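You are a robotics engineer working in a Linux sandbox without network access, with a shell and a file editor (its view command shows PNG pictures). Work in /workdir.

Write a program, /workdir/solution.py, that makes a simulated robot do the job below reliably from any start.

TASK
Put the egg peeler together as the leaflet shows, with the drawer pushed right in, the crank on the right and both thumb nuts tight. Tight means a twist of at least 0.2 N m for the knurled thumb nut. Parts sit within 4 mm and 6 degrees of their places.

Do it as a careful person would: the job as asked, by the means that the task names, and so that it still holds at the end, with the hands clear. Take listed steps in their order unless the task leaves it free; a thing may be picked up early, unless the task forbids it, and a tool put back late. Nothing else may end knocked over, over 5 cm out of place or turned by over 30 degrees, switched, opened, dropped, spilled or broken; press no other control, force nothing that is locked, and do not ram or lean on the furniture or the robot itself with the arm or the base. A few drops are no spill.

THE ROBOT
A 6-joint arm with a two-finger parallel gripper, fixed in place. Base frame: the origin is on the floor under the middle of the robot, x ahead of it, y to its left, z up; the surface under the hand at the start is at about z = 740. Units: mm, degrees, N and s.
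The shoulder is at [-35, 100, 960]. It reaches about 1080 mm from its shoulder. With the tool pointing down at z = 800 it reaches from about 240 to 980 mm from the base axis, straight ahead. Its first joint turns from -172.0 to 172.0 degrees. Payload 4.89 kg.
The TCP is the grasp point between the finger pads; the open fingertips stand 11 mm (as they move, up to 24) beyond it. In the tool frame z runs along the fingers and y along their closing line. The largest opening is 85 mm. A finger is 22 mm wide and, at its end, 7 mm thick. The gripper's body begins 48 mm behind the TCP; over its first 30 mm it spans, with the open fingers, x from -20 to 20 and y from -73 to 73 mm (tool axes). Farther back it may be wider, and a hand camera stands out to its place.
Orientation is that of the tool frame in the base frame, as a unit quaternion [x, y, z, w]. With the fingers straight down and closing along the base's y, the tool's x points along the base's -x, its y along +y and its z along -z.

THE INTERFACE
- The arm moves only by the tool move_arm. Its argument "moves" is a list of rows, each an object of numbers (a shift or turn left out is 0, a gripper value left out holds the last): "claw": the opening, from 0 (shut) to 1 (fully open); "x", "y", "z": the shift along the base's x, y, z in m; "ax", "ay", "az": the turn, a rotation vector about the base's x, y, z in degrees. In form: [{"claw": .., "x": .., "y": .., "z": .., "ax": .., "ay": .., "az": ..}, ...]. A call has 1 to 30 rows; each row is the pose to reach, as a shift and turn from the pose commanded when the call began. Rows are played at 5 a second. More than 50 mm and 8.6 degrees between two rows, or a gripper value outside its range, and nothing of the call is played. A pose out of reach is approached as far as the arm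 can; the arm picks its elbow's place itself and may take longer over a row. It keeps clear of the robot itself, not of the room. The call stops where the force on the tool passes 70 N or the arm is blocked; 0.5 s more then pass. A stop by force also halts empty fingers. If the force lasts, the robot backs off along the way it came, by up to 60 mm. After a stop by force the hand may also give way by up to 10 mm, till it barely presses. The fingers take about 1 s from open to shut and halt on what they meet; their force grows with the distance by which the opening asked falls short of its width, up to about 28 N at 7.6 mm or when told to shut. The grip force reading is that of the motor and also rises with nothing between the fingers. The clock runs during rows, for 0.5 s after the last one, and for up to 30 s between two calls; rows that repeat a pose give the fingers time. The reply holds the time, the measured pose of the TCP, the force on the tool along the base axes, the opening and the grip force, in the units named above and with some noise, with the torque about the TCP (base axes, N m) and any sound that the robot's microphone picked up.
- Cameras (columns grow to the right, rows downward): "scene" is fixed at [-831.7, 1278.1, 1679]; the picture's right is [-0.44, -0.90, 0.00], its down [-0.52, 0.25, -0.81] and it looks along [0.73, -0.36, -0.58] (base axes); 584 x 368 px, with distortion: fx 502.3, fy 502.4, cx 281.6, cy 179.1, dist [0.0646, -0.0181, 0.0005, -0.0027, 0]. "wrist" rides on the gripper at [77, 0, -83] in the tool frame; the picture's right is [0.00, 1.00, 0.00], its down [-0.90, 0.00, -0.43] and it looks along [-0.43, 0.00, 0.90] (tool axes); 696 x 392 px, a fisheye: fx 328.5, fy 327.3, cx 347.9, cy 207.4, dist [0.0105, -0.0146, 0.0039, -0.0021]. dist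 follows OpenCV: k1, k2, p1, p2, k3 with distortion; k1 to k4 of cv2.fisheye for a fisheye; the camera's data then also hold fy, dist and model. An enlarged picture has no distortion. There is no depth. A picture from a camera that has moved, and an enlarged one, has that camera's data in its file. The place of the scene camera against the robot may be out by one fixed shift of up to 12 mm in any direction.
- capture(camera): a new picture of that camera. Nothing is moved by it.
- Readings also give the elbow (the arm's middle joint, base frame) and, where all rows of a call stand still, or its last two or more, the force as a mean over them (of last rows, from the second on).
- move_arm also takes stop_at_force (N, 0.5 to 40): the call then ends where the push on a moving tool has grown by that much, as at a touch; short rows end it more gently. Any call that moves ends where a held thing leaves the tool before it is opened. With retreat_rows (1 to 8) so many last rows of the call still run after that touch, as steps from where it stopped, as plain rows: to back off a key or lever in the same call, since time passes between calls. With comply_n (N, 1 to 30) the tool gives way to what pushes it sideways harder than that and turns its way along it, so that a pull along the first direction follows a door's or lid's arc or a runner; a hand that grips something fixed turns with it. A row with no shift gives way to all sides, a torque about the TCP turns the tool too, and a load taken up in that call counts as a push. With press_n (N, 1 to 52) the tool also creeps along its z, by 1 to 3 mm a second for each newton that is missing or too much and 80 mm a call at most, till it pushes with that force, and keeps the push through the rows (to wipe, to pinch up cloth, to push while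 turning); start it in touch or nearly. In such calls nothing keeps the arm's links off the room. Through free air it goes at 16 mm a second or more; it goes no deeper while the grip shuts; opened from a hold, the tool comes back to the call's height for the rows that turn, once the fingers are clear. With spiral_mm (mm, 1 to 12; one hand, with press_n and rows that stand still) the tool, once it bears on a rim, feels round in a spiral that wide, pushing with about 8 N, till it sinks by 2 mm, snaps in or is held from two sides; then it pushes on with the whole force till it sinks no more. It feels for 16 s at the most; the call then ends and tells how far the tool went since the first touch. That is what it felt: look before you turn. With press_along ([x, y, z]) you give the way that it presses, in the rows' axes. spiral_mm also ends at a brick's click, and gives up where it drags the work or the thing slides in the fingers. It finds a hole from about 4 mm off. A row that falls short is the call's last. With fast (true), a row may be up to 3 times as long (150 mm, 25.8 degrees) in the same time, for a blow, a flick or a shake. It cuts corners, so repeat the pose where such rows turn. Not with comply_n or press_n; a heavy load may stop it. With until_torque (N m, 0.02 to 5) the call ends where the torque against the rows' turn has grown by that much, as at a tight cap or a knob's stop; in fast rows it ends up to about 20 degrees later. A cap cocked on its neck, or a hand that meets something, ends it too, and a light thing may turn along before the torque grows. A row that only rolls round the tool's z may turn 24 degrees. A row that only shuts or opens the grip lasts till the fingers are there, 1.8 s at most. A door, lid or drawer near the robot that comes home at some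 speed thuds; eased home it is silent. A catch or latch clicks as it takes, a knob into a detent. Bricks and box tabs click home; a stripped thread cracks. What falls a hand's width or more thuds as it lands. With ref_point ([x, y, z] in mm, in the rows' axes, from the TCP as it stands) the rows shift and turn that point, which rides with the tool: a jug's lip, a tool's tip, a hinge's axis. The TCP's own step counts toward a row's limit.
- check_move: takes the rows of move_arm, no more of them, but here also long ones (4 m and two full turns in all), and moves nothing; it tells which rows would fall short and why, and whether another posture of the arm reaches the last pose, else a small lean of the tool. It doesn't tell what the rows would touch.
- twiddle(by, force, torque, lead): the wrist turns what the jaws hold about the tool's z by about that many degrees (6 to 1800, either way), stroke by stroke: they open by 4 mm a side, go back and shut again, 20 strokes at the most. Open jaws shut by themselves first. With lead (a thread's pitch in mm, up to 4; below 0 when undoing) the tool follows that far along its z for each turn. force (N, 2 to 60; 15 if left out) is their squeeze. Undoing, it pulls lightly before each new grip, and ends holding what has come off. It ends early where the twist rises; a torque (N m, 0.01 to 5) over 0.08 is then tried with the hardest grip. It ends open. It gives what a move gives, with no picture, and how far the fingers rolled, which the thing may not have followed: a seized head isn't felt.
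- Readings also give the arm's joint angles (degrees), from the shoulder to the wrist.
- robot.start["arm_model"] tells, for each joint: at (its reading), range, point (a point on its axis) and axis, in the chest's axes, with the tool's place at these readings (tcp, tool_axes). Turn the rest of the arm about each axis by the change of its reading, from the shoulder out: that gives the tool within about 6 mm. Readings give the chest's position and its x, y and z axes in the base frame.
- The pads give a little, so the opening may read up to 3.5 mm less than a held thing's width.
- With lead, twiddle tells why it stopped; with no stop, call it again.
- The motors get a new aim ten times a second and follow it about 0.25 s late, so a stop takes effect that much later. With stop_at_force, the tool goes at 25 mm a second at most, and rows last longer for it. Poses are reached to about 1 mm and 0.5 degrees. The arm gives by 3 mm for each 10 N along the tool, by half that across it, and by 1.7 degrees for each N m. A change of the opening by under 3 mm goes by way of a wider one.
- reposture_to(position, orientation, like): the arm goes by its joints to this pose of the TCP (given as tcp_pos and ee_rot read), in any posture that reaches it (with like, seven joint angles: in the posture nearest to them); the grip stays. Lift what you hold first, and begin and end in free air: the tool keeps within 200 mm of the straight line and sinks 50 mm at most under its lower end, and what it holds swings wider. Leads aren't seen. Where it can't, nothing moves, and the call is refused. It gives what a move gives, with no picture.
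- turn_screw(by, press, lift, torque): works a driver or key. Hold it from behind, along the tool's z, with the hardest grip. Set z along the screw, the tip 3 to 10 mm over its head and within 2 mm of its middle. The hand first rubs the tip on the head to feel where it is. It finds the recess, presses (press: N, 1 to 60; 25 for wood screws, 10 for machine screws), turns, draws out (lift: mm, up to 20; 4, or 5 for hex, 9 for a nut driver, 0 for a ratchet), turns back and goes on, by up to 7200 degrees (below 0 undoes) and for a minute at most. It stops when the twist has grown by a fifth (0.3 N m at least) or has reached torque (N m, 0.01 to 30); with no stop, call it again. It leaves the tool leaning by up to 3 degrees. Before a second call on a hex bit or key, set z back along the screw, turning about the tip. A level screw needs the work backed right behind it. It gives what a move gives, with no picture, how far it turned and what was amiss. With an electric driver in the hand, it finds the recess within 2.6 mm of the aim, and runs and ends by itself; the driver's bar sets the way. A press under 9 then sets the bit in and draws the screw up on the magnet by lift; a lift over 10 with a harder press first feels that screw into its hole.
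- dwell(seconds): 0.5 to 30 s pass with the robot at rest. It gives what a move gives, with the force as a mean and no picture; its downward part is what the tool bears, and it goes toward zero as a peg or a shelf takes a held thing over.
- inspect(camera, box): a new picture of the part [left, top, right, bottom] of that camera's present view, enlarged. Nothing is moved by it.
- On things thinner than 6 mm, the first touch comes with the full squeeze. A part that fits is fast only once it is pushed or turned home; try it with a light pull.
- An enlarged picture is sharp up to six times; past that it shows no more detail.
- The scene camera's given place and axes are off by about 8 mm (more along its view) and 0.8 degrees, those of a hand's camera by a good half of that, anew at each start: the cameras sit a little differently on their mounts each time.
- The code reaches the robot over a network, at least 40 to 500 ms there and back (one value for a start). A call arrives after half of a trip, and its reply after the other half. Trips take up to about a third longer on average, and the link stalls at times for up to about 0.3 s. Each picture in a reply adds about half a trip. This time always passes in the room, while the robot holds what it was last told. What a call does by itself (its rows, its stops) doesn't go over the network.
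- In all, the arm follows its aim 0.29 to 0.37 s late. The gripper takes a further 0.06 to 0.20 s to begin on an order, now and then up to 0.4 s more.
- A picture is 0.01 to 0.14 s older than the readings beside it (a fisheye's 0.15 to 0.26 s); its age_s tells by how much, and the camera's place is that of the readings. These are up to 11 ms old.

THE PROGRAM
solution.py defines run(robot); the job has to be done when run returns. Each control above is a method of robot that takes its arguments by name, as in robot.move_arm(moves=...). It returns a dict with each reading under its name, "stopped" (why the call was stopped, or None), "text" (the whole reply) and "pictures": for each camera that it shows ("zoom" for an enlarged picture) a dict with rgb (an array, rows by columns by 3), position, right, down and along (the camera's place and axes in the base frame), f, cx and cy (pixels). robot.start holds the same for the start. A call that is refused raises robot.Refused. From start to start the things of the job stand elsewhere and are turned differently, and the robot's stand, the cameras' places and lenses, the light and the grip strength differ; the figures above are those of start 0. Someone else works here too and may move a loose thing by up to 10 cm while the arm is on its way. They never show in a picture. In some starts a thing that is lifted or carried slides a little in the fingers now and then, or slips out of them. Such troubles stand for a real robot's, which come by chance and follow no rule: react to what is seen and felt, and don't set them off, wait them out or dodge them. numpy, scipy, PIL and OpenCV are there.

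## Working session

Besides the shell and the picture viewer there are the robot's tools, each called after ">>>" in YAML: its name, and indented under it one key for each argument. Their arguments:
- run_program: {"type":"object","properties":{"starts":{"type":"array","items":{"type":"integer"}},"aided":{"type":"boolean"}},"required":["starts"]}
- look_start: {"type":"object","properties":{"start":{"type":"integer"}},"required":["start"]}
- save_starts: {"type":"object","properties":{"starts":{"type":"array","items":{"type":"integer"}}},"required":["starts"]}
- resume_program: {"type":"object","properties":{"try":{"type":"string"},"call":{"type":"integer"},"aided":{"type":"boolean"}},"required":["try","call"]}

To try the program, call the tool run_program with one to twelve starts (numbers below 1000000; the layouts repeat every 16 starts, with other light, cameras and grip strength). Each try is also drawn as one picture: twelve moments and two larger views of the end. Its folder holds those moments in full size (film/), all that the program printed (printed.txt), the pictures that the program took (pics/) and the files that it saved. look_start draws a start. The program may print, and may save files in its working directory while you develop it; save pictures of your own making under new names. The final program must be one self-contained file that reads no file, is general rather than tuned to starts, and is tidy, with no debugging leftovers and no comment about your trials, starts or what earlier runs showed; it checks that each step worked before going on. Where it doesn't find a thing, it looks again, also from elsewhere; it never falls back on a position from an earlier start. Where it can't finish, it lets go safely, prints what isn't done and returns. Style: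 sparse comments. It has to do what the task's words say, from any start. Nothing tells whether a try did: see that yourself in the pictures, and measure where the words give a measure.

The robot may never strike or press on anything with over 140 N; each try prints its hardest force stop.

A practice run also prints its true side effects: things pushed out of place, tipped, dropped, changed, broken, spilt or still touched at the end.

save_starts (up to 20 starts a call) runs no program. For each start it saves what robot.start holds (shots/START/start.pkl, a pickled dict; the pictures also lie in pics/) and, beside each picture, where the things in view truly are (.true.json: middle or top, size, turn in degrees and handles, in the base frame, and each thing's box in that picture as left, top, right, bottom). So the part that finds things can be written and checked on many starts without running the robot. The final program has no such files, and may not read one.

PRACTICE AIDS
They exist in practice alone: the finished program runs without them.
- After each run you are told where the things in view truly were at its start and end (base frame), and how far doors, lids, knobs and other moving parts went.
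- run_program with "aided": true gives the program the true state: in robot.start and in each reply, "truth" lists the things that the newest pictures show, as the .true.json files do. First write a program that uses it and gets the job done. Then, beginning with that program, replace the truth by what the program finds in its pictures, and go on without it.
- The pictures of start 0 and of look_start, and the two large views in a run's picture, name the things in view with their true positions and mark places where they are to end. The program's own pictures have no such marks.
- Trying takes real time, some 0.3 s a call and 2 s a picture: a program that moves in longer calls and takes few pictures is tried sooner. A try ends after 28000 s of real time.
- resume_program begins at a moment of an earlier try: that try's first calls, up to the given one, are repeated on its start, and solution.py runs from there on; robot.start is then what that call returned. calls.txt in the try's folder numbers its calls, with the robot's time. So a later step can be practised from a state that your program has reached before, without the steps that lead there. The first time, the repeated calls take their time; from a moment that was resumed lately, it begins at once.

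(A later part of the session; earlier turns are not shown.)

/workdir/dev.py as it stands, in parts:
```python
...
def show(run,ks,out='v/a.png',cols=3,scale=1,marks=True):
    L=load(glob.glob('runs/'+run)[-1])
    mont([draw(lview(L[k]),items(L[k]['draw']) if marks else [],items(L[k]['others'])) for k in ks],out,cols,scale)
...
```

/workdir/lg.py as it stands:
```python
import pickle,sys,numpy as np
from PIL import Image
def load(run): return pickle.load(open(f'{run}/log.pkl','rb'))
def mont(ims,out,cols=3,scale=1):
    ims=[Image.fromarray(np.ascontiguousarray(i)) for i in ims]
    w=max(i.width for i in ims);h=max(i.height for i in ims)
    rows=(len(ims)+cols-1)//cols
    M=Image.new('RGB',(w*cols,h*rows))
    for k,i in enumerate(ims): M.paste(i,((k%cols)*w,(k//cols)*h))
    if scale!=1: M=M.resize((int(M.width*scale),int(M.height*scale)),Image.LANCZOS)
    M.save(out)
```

```bash
cd /workdir && sed -n '/STEP right nut/,$p' runs/018_start86/log.txt | cut -c1-220 | grep -v "  second\|  also" | head -90; echo; sed -n '/STEP right nut/,$p' runs/018_start90/log.txt | cut -c1-200 | grep -v "  second\|  also" | head -50
```

```text
 228  652.1 STEP right nut
 228  652.1 take thumb nut 0.35 [105.   0.   0.] [61.05 -0.    0.  ]
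 230  656.9 spot thumb nut <0.96 n105> [-0.18  0.21  0.   -0.   -0.    0.  ] #36
 232  662.0 descend None [ 0.31 -0.25  0.39 -0.23 -0.11  0.05] [-0.3  1.  -0.1]
 233  664.0 grip 24.90 24.60 32.70 [ 0.02 -0.06 -0.18]
 234  666.5 lifted 24.90 [-0.02  0.05 -0.24] [ 0.04  0.   -0.02]
 236  669.7 held thumb nut <0.93 n73> [-0.07 -0.02  0.01 -0.    0.24  0.  ] #37
 236  669.7 frame <0.72 n291> [-1.44  0.14 -0.   -0.    0.    0.01] #38
 242  682.2 follow <0.71 n1465> [ 0.12 -0.15  0.   -0.   -0.    0.04]
 244  686.8 held thumb nut <0.94 n67> [-0.02 -0.02  0.   -0.    0.38  0.  ] #39
 244  686.8 frame <0.72 n296> [-1.37  0.12 -0.   -0.    0.   -0.03] #40
 250  699.4 follow <0.71 n1417> [-0.01  0.11  0.   -0.   -0.   -0.02]
 252  703.8 held thumb nut <0.94 n67> [ 0.   -0.02  0.   -0.    0.32  0.  ] #41
 252  703.8 frame <0.70 n297> [-1.41 -0.05 -0.   -0.    0.   -0.01] #42
 258  716.4 follow <0.70 n1438> [ 0.04  0.01  0.   -0.    0.    0.01]
 258  716.4 TROUBLE the frame is not where it was 
 260  719.9 held thumb nut <0.95 n67> [-0.12 -0.02 -0.06  0.    0.04 -0.  ] #43
 264  730.9 sunk False [-0.29 -0.22 13.65] [-0.06  0.04  0.2 ] [ 0.35  0.18 -1.  ] [-0.01  0.02 -0.01]
 265  733.8 sunk False [-0.09 -0.12  7.05] [-0.06  0.04  0.2 ] [ 0.07  0.22 -0.72] [-0.03 -0.04 -0.04]
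 266  736.6 sunk False [-0.09 -0.32  0.25] [-0.06  0.04  0.2 ] [ 0.1  -0.17 -0.68] [ 0.04 -0.01 -0.04]
 295  785.0 follow <0.71 n1541> [-0.04 -0.14  0.   -0.    0.    0.01]
 295  785.0 loose [('water funnel', [440.7, 516.7, 743.8, -0.0]), ('spray pipe', [449.1, 409.2, 744.8, 49.5]), ('splash guard', [519.1, 349.0, 744.8, 49.2]), ('thumb nut', [385.6, 433.4, 738.8, -0.0])]
 295  785.0 STEP right nut
 295  785.0 take thumb nut 0.35 [105.   0.  -0.] [61.1 -0.   0. ]
 297  799.1 spot thumb nut <0.96 n105> [0.   0.19 0.   0.   0.   0.  ] #44
 299  803.9 descend None [-0.27 -0.05 -0.41  0.05  0.25 -0.11] [ 0.2  0.3 -0.1]
 300  805.9 grip 23.40 24.60 33.20 [ 0.05  0.16 -0.09]
 301  808.4 lifted 23.40 [ 0.18 -0.18 -0.43] [ 0.   -0.02  0.04]
 303  811.6 held thumb nut <0.91 n67> [-0.24 -0.02 -0.03 -0.    0.09 -0.  ] #45
 303  811.6 frame <0.74 n284> [-1.19  0.21 -0.   -0.    0.   -0.01] #46
 309  824.1 follow <0.69 n1421> [-0.03  0.14  0.   -0.   -0.   -0.01]
 311  828.4 held thumb nut <0.49 n67> [ 0.98  0.    0.11 -0.   -0.26 -0.  ] SLID <0.94 n66> [ 0.04 -0.03  3.19 -0.    2.64  0.  ] #47
 311  828.4 frame <0.72 n294> [-1.36 -0.05 -0.   -0.    0.   -0.02] #48
 317  840.9 follow <0.71 n1469> [ 0.1  -0.06  0.   -0.    0.    0.02]
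 319  845.1 held thumb nut <0.93 n66> [ 0.98 -0.01  0.19 -0.    0.13 -0.  ] #49
 319  845.1 frame <0.69 n322> [-1.53 -0.03 -0.   -0.    0.   -0.06] #50
 325  857.6 follow <0.68 n1396> [-0.11 -0.06  0.   -0.   -0.   -0.  ]
 325  857.6 TROUBLE the frame is not where it was 
 327  861.2 held thumb nut <0.94 n66> [ 0.   -0.01  0.05  0.    0.05  0.  ] #51
 331  872.1 sunk False [ 0.52  0.43 14.31] [-0.06 -0.27  0.11] [-0.24  0.05 -0.19] [-0.01 -0.03  0.05]
 332  874.9 sunk False [-0.48 -0.27  7.41] [-0.06 -0.27  0.11] [-0.42  0.03 -0.15] [-0.02 -0.03  0.05]
 333  876.9 sunk True [0.22 0.13 2.81] [-0.06 -0.27  0.11] [ 0.  -1.   0.4] [-0.04 -0.    0.04]
 334  879.5 circled 1.30 False [ 0.27 -0.    2.71]
 335  880.9 sunk True [0.02 0.03 2.61] [-0.06 -0.27  0.11] [-1.07 -1.08  9.32] [-0.03 -0.02  0.07]
 336  884.2 circled 2.00 False [ 0.32 -0.14  2.51]
 337  885.6 sunk True [ 0.12 -0.07  2.41] [-0.06 -0.27  0.11] [-1.   0.2 -0.1] [-0.02 -0.03  0.02]
 338  889.5 circled 2.70 False [0.62 0.06 2.41]
 339  891.1 sunk True [0.42 0.03 2.31] [-0.06 -0.27  0.11] [-1.98 -0.55  9.18] [-0.04 -0.    0.09]
 368  938.5 follow <0.74 n1640> [ 0.07  0.14  0.   -0.    0.   -0.01]
 368  938.5 loose [('water funnel', [440.8, 516.1, 743.8, -0.0]), ('spray pipe', [449.7, 409.7, 744.8, 49.3]), ('splash guard', [519.6, 349.4, 744.8, 49.2]), ('thumb nut', [385.7, 434.8, 738.8, -0.0])]
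 368  938.5 STEP right nut
 368  938.5 take thumb nut 0.35 [105.   0.   0.] [61.1 -0.   0. ]
 370  951.2 spot thumb nut <0.95 n105> [ 0.01  0.41 -0.   -0.   -0.    0.  ] #52
 372  956.2 descend None [-0.57  0.17  0.09  0.07  0.09 -0.11] [0.  0.2 0.3]
 373  958.0 grip 23.70 24.60 33.00 [-0.09 -0.1  -0.01]
 374  960.6 lifted 23.70 [-0.14  0.04 -0.48] [-0.01  0.02 -0.02]
 376  963.8 held thumb nut <0.91 n67> [ 0.84 -0.02  0.13 -0.    0.14  0.  ] #53
 376  963.8 frame <0.75 n287> [-1.25  0.25 -0.   -0.    0.   -0.02] #54
 382  976.3 follow <0.70 n1406> [-0.02 -0.08  0.   -0.   -0.   -0.02]
 384  980.6 held thumb nut <0.94 n67> [ 0.18 -0.02  0.09 -0.    0.33 -0.  ] #55
 384  980.6 frame <0.73 n293> [-1.24 -0.02 -0.   -0.    0.    0.01] #56
 390  993.2 follow <0.69 n1394> [-0.07 -0.08  0.   -0.   -0.    0.01]
 392  997.5 held thumb nut <0.94 n67> [-0.   -0.01  0.07 -0.    0.28 -0.  ] #57
 392  997.5 frame <0.73 n290> [-1.19  0.19 -0.   -0.    0.   -0.02] #58
 398 1010.1 follow <0.69 n1401> [-0.   -0.02  0.   -0.   -0.    0.  ]
 398 1010.1 TROUBLE the frame is not where it was 
 400 1013.4 held thumb nut <0.97 n67> [-0.28 -0.02 -0.02  0.    0.19 -0.  ] #59
 404 1024.4 sunk False [ 0.2   0.47 14.11] [-0.04 -0.04  0.27] [ 0.37 -0.21 -0.08] [ 0.02 -0.02  0.01]
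 405 1027.1 sunk False [ 1.1  -0.23  6.61] [-0.04 -0.04  0.27] [ 0.19 -0.48  0.05] [-0.   -0.02  0.  ]
 406 1029.4 sunk True [0.7  0.07 1.41] [-0.04 -0.04  0.27] [ 0.  -1.2  0.4] [0.03 0.02 0.05]
 435 1077.5 follow <0.72 n1541> [-0.02  0.18  0.   -0.   -0.   -0.02]
 435 1077.5 loose [('water funnel', [439.9, 516.5, 743.8, -0.0]), ('spray pipe', [448.9, 409.0, 744.8, 49.5]), ('splash guard', [518.6, 348.9, 744.8, 49.3]), ('thumb nut', [385.8, 435.3, 738.8, -0.0])]
 435 1077.5 STEP right nut
 435 1077.5 take thumb nut 0.35 [105.   0.  -0.] [61.08 -0.    0.  ]
 437 1091.2 spot thumb nut <0.96 n105> [0.22 0.82 0.   0.   0.   0.  ] #60
 439 1096.2 descend None [ 0.04  0.56 -0.51 -0.04  0.32  0.05] [-0.2 -0.1 -0.9]
 440 1097.9 grip 23.70 24.60 32.80 [ 0.   -0.03  0.2 ]
 441 1100.5 lifted 23.70 [-0.17  0.36 -0.57] [0.   0.   0.01]
 443 1103.6 held thumb nut <0.91 n67> [-0.03 -0.02 -0.   -0.    0.17 -0.  ] #61
 443 1103.6 frame <0.72 n282> [-1.21  0.13  0.    0.    0.    0.  ] #62
 449 1116.2 follow <0.71 n1399> [-0.02 -0.04  0.   -0.   -0.    0.02]
 451 1120.4 held thumb nut <0.60 n67> [ 0.89  0.    0.12 -0.   -0.08 -0.  ] SLID <0.95 n67> [ 0.09 -0.03  2.6  -0.    1.88  0.  ] #63
 451 1120.4 frame <0.73 n290> [-1.32  0.06 -0.   -0.    0.   -0.03] #64
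 457 1132.9 follow <0.68 n1433> [ 0.03  0.01  0.   -0.    0.    0.  ]
 459 1137.4 held thumb nut <0.95 n67> [-0.01 -0.02  0.   -0.    0.19  0.  ] #65
 459 1137.4 frame <0.66 n315> [-1.62 -0.05 -0.   -0.    0.   -0.04] #66
 465 1150.0 follow <0.69 n1436> [ 0.05 -0.15  0.   -0.    0.   -0.04]
 465 1150.0 TROUBLE the frame is not where it was 
 467 1153.6 held thumb nut <0.97 n67> [-0.14 -0.02 -0.06 -0.    0.03 -0.  ] #67
 471 1163.7 STOPPED stopped in row 2: the held thing left the tool; the commanded pose is now the measured one

 285  808.5 STEP right nut
 285  808.5 take thumb nut 0.29 [ 0. -0.  0.] [23.33 -0.    0.  ]
 287  813.7 spot thumb nut <0.96 n105> [ 0.17  0.33  0.    0.   -0.    0.  ] #41
 289  818.4 descend None [ 0.84  0.41 -0.82  0.   -0.23 -0.23] [-0.2  0.6 -0.3]
 290  820.1 grip 23.50 24.60 40.70 [-0.02 -0.15  0.09]
 291  822.7 lifted 23.50 [ 0.23 -0.27 -0.67] [ 0.02 -0.01 -0.01]
 292  824.7 SOUND thud
 292  824.7 STOPPED stopped in row 8: the held thing left the tool; the commanded pose is now the measured one
 292  824.7 TROUBLE it slipped out of the fingers 
 319  868.8 follow <0.76 n1441> [ 0.08 -0.12 -0.    0.    0.    0.04]
 319  868.8 loose [('water funnel', [456.1, 461.6, 739.5, -0.0]), ('spray pipe', [603.2, 500.8, 745.5, 45.7]), ('splash guard', [668.9, 436.0, 745.5, 45.7]), ('thumb nut', [726.7, 674.5, 739.5, 0.0])]
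 319  868.8 seek wide thumb nut <0.66 n199> 0.08 [603.2  498.9  819.04] 84.79
 328  919.9 seek close thumb nut <0.48 n468> 0.10 [600.77 500.34 831.17] 10.66 #42
 337  963.1 seek close thumb nut <0.46 n309> 0.04 [602.39 502.6  823.87] 36.21 #46
 337  963.1 STEP right nut
 337  963.1 aside thumb nut 22.14
 337  963.1 TROUBLE the thumb nut is out of reach 
 364 1032.2 follow <0.76 n1478> [ 0.22  0.1   0.   -0.    0.    0.03]
 364 1032.2 loose [('water funnel', [456.0, 462.2, 739.5, -0.0]), ('spray pipe', [602.9, 500.6, 745.5, 45.6]), ('splash guard', [669.2, 436.5, 745.5, 45.6])]
 364 1032.2 seek wide thumb nut <0.74 n430> 0.24 [723.85 670.79 750.81] 84.30
 373 1086.4 seek close thumb nut <0.88 n496> 0.45 [723.58 671.   752.42] 89.99 #50
 373 1086.4 STEP right nut
 373 1086.4 aside thumb nut inf
 373 1086.4 aside thumb nut inf
 373 1086.4 TROUBLE the thumb nut is out of reach 
 400 1164.1 follow <0.80 n1382> [-0.14  0.08 -0.   -0.   -0.   -0.04]
 400 1164.1 loose [('water funnel', [456.3, 462.0, 739.5, -0.0]), ('spray pipe', [603.2, 500.8, 745.5, 45.6]), ('splash guard', [669.7, 436.3, 745.5, 45.5])]
 400 1164.1 seek wide thumb nut <0.75 n354> 0.19 [724.91 670.99 749.9 ] 86.98
 409 1218.1 seek close thumb nut <0.88 n487> 0.44 [723.67 670.95 752.17] 89.02 #54
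 409 1218.1 STEP right nut
 409 1218.1 aside thumb nut inf
 409 1218.1 aside thumb nut inf
 409 1218.1 TROUBLE the thumb nut is out of reach 
 436 1295.0 follow <0.77 n1460> [ 0.15 -0.18 -0.   -0.    0.    0.03]
 436 1295.0 loose [('water funnel', [456.1, 462.3, 739.5, -0.0]), ('spray pipe', [603.0, 500.8, 745.5, 45.7]), ('splash guard', [668.9, 436.6, 745.5, 45.7]), ('thumb nut', [418.1, 862.7, 739.5, 0.0])]
 436 1295.0 seek wide thumb nut <0.76 n465> 0.27 [724.14 670.77 750.68] 87.58
 445 1348.9 seek close thumb nut <0.87 n497> 0.44 [723.42 671.02 752.5 ] 89.61 #58
 445 1348.9 STEP right nut
 445 1348.9 aside thumb nut inf
 445 1348.9 aside thumb nut inf
 445 1348.9 TROUBLE the thumb nut is out of reach 
 472 1422.7 follow <0.80 n1411> [ 0.01  0.09  0.   -0.   -0.    0.01]
 472 1422.7 loose [('water funnel', [456.2, 462.0, 739.5, -0.0]), ('spray pipe', [602.9, 500.6, 745.5, 45.6]), ('splash guard', [668.9, 436.0, 745.5, 45.7])]
 472 1422.7 seek wide thumb nut <0.78 n477> 0.28 [724.19 670.72 750.47] 85.01
 481 1476.8 seek close thumb nut <0.85 n485> 0.41 [723.62 671.13 752.13] 89.01 #62
 481 1476.8 STEP right nut
 481 1476.8 aside thumb nut inf
 481 1476.8 aside thumb nut inf
 481 1476.8 TROUBLE the thumb nut is out of reach 
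 508 1553.7 follow <0.81 n1386> [-0.02  0.07 -0.   -0.   -0.   -0.03]
```

```bash
cd /workdir && python -c "
from dev import *
show('018_start89',[47,48,49,50,51,52,53,54,71,72,75,80],cols=4)
L=load(glob.glob('runs/018_start89')[-1]); print([cv2.imdecode(L[k]['jpg'],1).shape for k in (47,51,75)])
"; sed -n '/STEP right nut/,$p' runs/018_start86/log.txt | cut -c1-220 | grep -v "  second\|  also" | sed -n '90,125p'; grep -B6 -A8 "missed" runs/018_start86/log.txt runs/018_start85/log.txt | cut -c1-250
```

```text
[(696, 696, 3), (696, 696, 3), (696, 696, 3)]
 471 1163.7 STOPPED stopped in row 2: the held thing left the tool; the commanded pose is now the measured one
 471 1163.7 TROUBLE it slipped out of the fingers 
 498 1208.5 follow <0.71 n1549> [-0.09  0.18  0.   -0.   -0.   -0.  ]
 498 1208.5 loose [('water funnel', [440.4, 516.3, 743.8, -0.0]), ('spray pipe', [448.8, 409.2, 744.8, 49.3]), ('splash guard', [519.1, 348.9, 744.8, 49.2]), ('thumb nut', [385.6, 436.0, 738.8, -0.0])]
 498 1208.5 seek wide thumb nut <0.82 n373> 0.25 [386.77 436.56 743.34] 10.82
 507 1259.5 seek close thumb nut <0.93 n402> 0.40 [385.22 436.5  747.44] 2.06 #68
 507 1259.5 STEP right nut
 507 1259.5 take thumb nut 0.36 [108.09  -0.     0.  ] [61.07 -0.    0.  ]
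 509 1292.0 spot thumb nut <0.94 n104> [-0.1 -0.1 -0.   0.   0.  -0. ] #72
 511 1296.8 descend None [-0.29  0.27 -0.11 -0.   -0.   -0.14] [ 0.7 -0.4  1.7]
 512 1298.9 grip 23.70 24.60 33.10 [-0.06 -0.17  0.32]
 513 1301.5 lifted 23.70 [ 0.36 -0.03 -0.43] [0.   0.02 0.01]
 515 1304.6 held thumb nut <0.92 n67> [ 0.49 -0.02  0.08 -0.    0.3   0.  ] #73
 515 1304.6 frame <0.73 n292> [-1.1   0.09 -0.   -0.    0.    0.02] #74
 518 1309.3 sunk False [-0.02 -0.61 13.51] [-0.22  0.15  0.12] [-0.52 -0.24 -0.73] [-0.02  0.01 -0.09]
 519 1312.0 sunk False [0.88 0.49 6.51] [-0.22  0.15  0.12] [-0.9  -0.22 -0.67] [-0.04  0.08 -0.1 ]
 520 1314.2 sunk True [-0.02  0.59  0.81] [-0.22  0.15  0.12] [-0.8 -0.3 -0.7] [-0.    0.01 -0.08]
 525 1386.5 twiddle [-0.58  0.63  3.2 ] 0.26 0]] | fingers rolled: 1050.0 | strokes: 7
 527 1456.4 twiddle [-0.26  0.79  5.5 ] 0.81 0]] | fingers rolled: 1050.0 | strokes: 7
 529 1476.3 STOPPED the twist at the wrist rose to the torque asked for
 529 1476.3 twiddle [-0.53  0.94  5.8 ] 0.00 0]] | fingers rolled: 80.0 | strokes: 3 | stopped: the twist at the wrist rose to the torque asked for
 535 1484.0 confirm thumb nut <0.97 n209> [-0.38 -0.45  0.82  0.17  0.17 -0.  ] 1.01 #75
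 535 1484.0 STEP splash guard
 535 1484.0 take splash guard 0.06 [49.17 -0.01 -0.09] [91.07 -0.    0.01]
 537 1487.5 spot splash guard <0.93 n192> [ 0.29  0.92 -0.    0.    0.    0.29] #77
 539 1492.4 descend None [ 0.08  0.89 -0.31  0.12  0.09 -0.08] [ 1.5 -0.5 -0.3]
 540 1494.2 grip 4.10 3.60 29.60 [ 0.28 -0.24 -0.12]
 541 1496.7 lifted 4.10 [-0.19 -0.25 -0.62] [0.01 0.   0.03]
 543 1500.9 held splash guard <0.94 n73> [ 0.11 -0.01 -0.04 -0.2   0.21 -0.02] #78
 543 1500.9 frame <0.88 n233> [-0.45 -0.58  0.    0.   -0.   -0.02] #79
 546 1506.5 sunk False [-0.69 -0.28 32.94] [-0.13 -0.04 -0.07] [-0.56 -0.1  -0.67] [ 0.03 -0.03 -0.01]
 547 1509.2 sunk False [ 0.01  0.62 26.14] [-0.13 -0.04 -0.07] [-0.37 -0.09 -0.61] [0.02 0.01 0.03]
 548 1512.0 sunk False [ 0.11  0.92 19.54] [-0.13 -0.04 -0.07] [-0.38  0.14 -0.73] [0.02 0.01 0.02]
 549 1514.6 sunk False [-0.09  0.52  6.04] [-0.13 -0.04 -0.07] [-0.35 -0.11 -0.72] [0.   0.   0.01]
 550 1516.5 sunk False [ 0.21  0.62 -0.41] [-0.21  0.21 -0.07] [-0.39 -0.08  1.88] [ 0.01  0.15 -0.03]
 556 1525.2 confirm splash guard <0.81 n381> [-0.86  0.05  1.34  0.26 -0.11 -0.09] 1.63 #80
runs/018_start86/log.txt-  31   54.0 STEP drawer
runs/018_start86/log.txt-  31   54.0 plan 1.42 [] []
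runs/018_start86/log.txt-  31   54.0 take shell drawer 0.22 [-43.01  -0.04   0.01] [91.06 -0.    0.01]
runs/018_start86/log.txt-  34   91.1 spot shell drawer <0.89 n294> [-0.81 -0.22  0.   -0.    0.    0.63] #0
runs/018_start86/log.txt-  36   96.1 descend None [ 0.68  0.26  0.41  0.12 -0.08  0.07] [0.3 0.3 0.8]
runs/018_start86/log.txt-  37   98.2 grip 0.30 24.50 26.70 [-0.02 -0.22  0.08]
runs/018_start86/log.txt:  37   98.2 TROUBLE the fingers missed the shell drawer 
runs/018_start86/log.txt-  64  144.7 follow <0.83 n2668> [ 0.24 -0.06 -0.   -0.    0.   -0.  ]
runs/018_start86/log.txt-  64  144.7 loose [('water funnel', [439.5, 516.6, 743.8, -0.0]), ('shell drawer', [43.2, 548.2, 738.8, 137.1]), ('rubber roller', [-11.0, 763.6, 760.1, 41.4]), ('rubber roller', [-53.9, 811.2, 760.1, 41.5]), ('spray pipe', [
runs/018_start86/log.txt-  64  144.7 STEP drawer
runs/018_start86/log.txt-  64  144.7 plan 0.19 [] []
runs/018_start86/log.txt-  64  144.7 take shell drawer 0.22 [-42.9    0.02  -0.03] [91.05 -0.    0.01]
runs/018_start86/log.txt-  67  174.7 spot shell drawer <0.89 n294> [ 0.34  0.01  0.   -0.    0.   -0.72] #1
runs/018_start86/log.txt-  69  179.5 descend None [-0.21  0.27 -0.05  0.12  0.09  0.17] [ 0.3  0.8 -0.5]
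runs/018_start86/log.txt-  70  181.3 grip 25.00 24.50 33.50 [ 0.07 -0.16  0.22]
--
runs/018_start85/log.txt- 157  437.6   second #19
runs/018_start85/log.txt- 157  437.6 STEP left bar
runs/018_start85/log.txt- 157  437.6 take bearing bar 0.40 [45.33 -0.01  0.01] [69.81 -0.    0.  ]
runs/018_start85/log.txt- 159  442.5 spot bearing bar <0.92 n225> [ 0.65  0.3   0.   -0.   -0.    0.24] #20
runs/018_start85/log.txt- 161  448.2 descend None [-2.36  0.69  3.34  0.05 -0.11  0.03] [ 0.6 -0.4 -0.3]
runs/018_start85/log.txt- 162  450.6 grip 0.10 18 30.50 [-0.24 -0.08  0.58]
runs/018_start85/log.txt: 162  450.6 TROUBLE the fingers missed the bearing bar 
runs/018_start85/log.txt- 189  504.1 follow <0.82 n2289> [ 0.03  0.07 -0.   -0.    0.   -0.02]
runs/018_start85/log.txt- 189  504.1 loose [('water funnel', [482.5, 670.5, 744.5, -0.0]), ('spray pipe', [514.2, 466.1, 745.5, 37.2]), ('splash guard', [570.1, 392.2, 745.5, 37.2]), ('bearing bar', [392.4, 519.9, 739.5, 46.6]), ('bearing bar', [279.
runs/018_start85/log.txt- 189  504.1 STEP left bar
runs/018_start85/log.txt- 189  504.1 take bearing bar 0.40 [46.61 -0.01 -0.01] [69.79 -0.    0.  ]
runs/018_start85/log.txt- 191  521.8 spot bearing bar <0.92 n181> [ 0.13  0.69  0.   -0.   -0.   -0.08] #21
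runs/018_start85/log.txt- 193  527.6 descend None [-1.17 -0.63  0.44  0.04 -0.12  0.02] [ 1.3  0.2 -0.2]
runs/018_start85/log.txt- 194  529.7 grip 18.10 18 38.00 [-0.02  0.23 -0.01]
runs/018_start85/log.txt- 195  532.5 lifted 18.10 [-0.06  0.   -0.44] [-0.03  0.01 -0.01]
```

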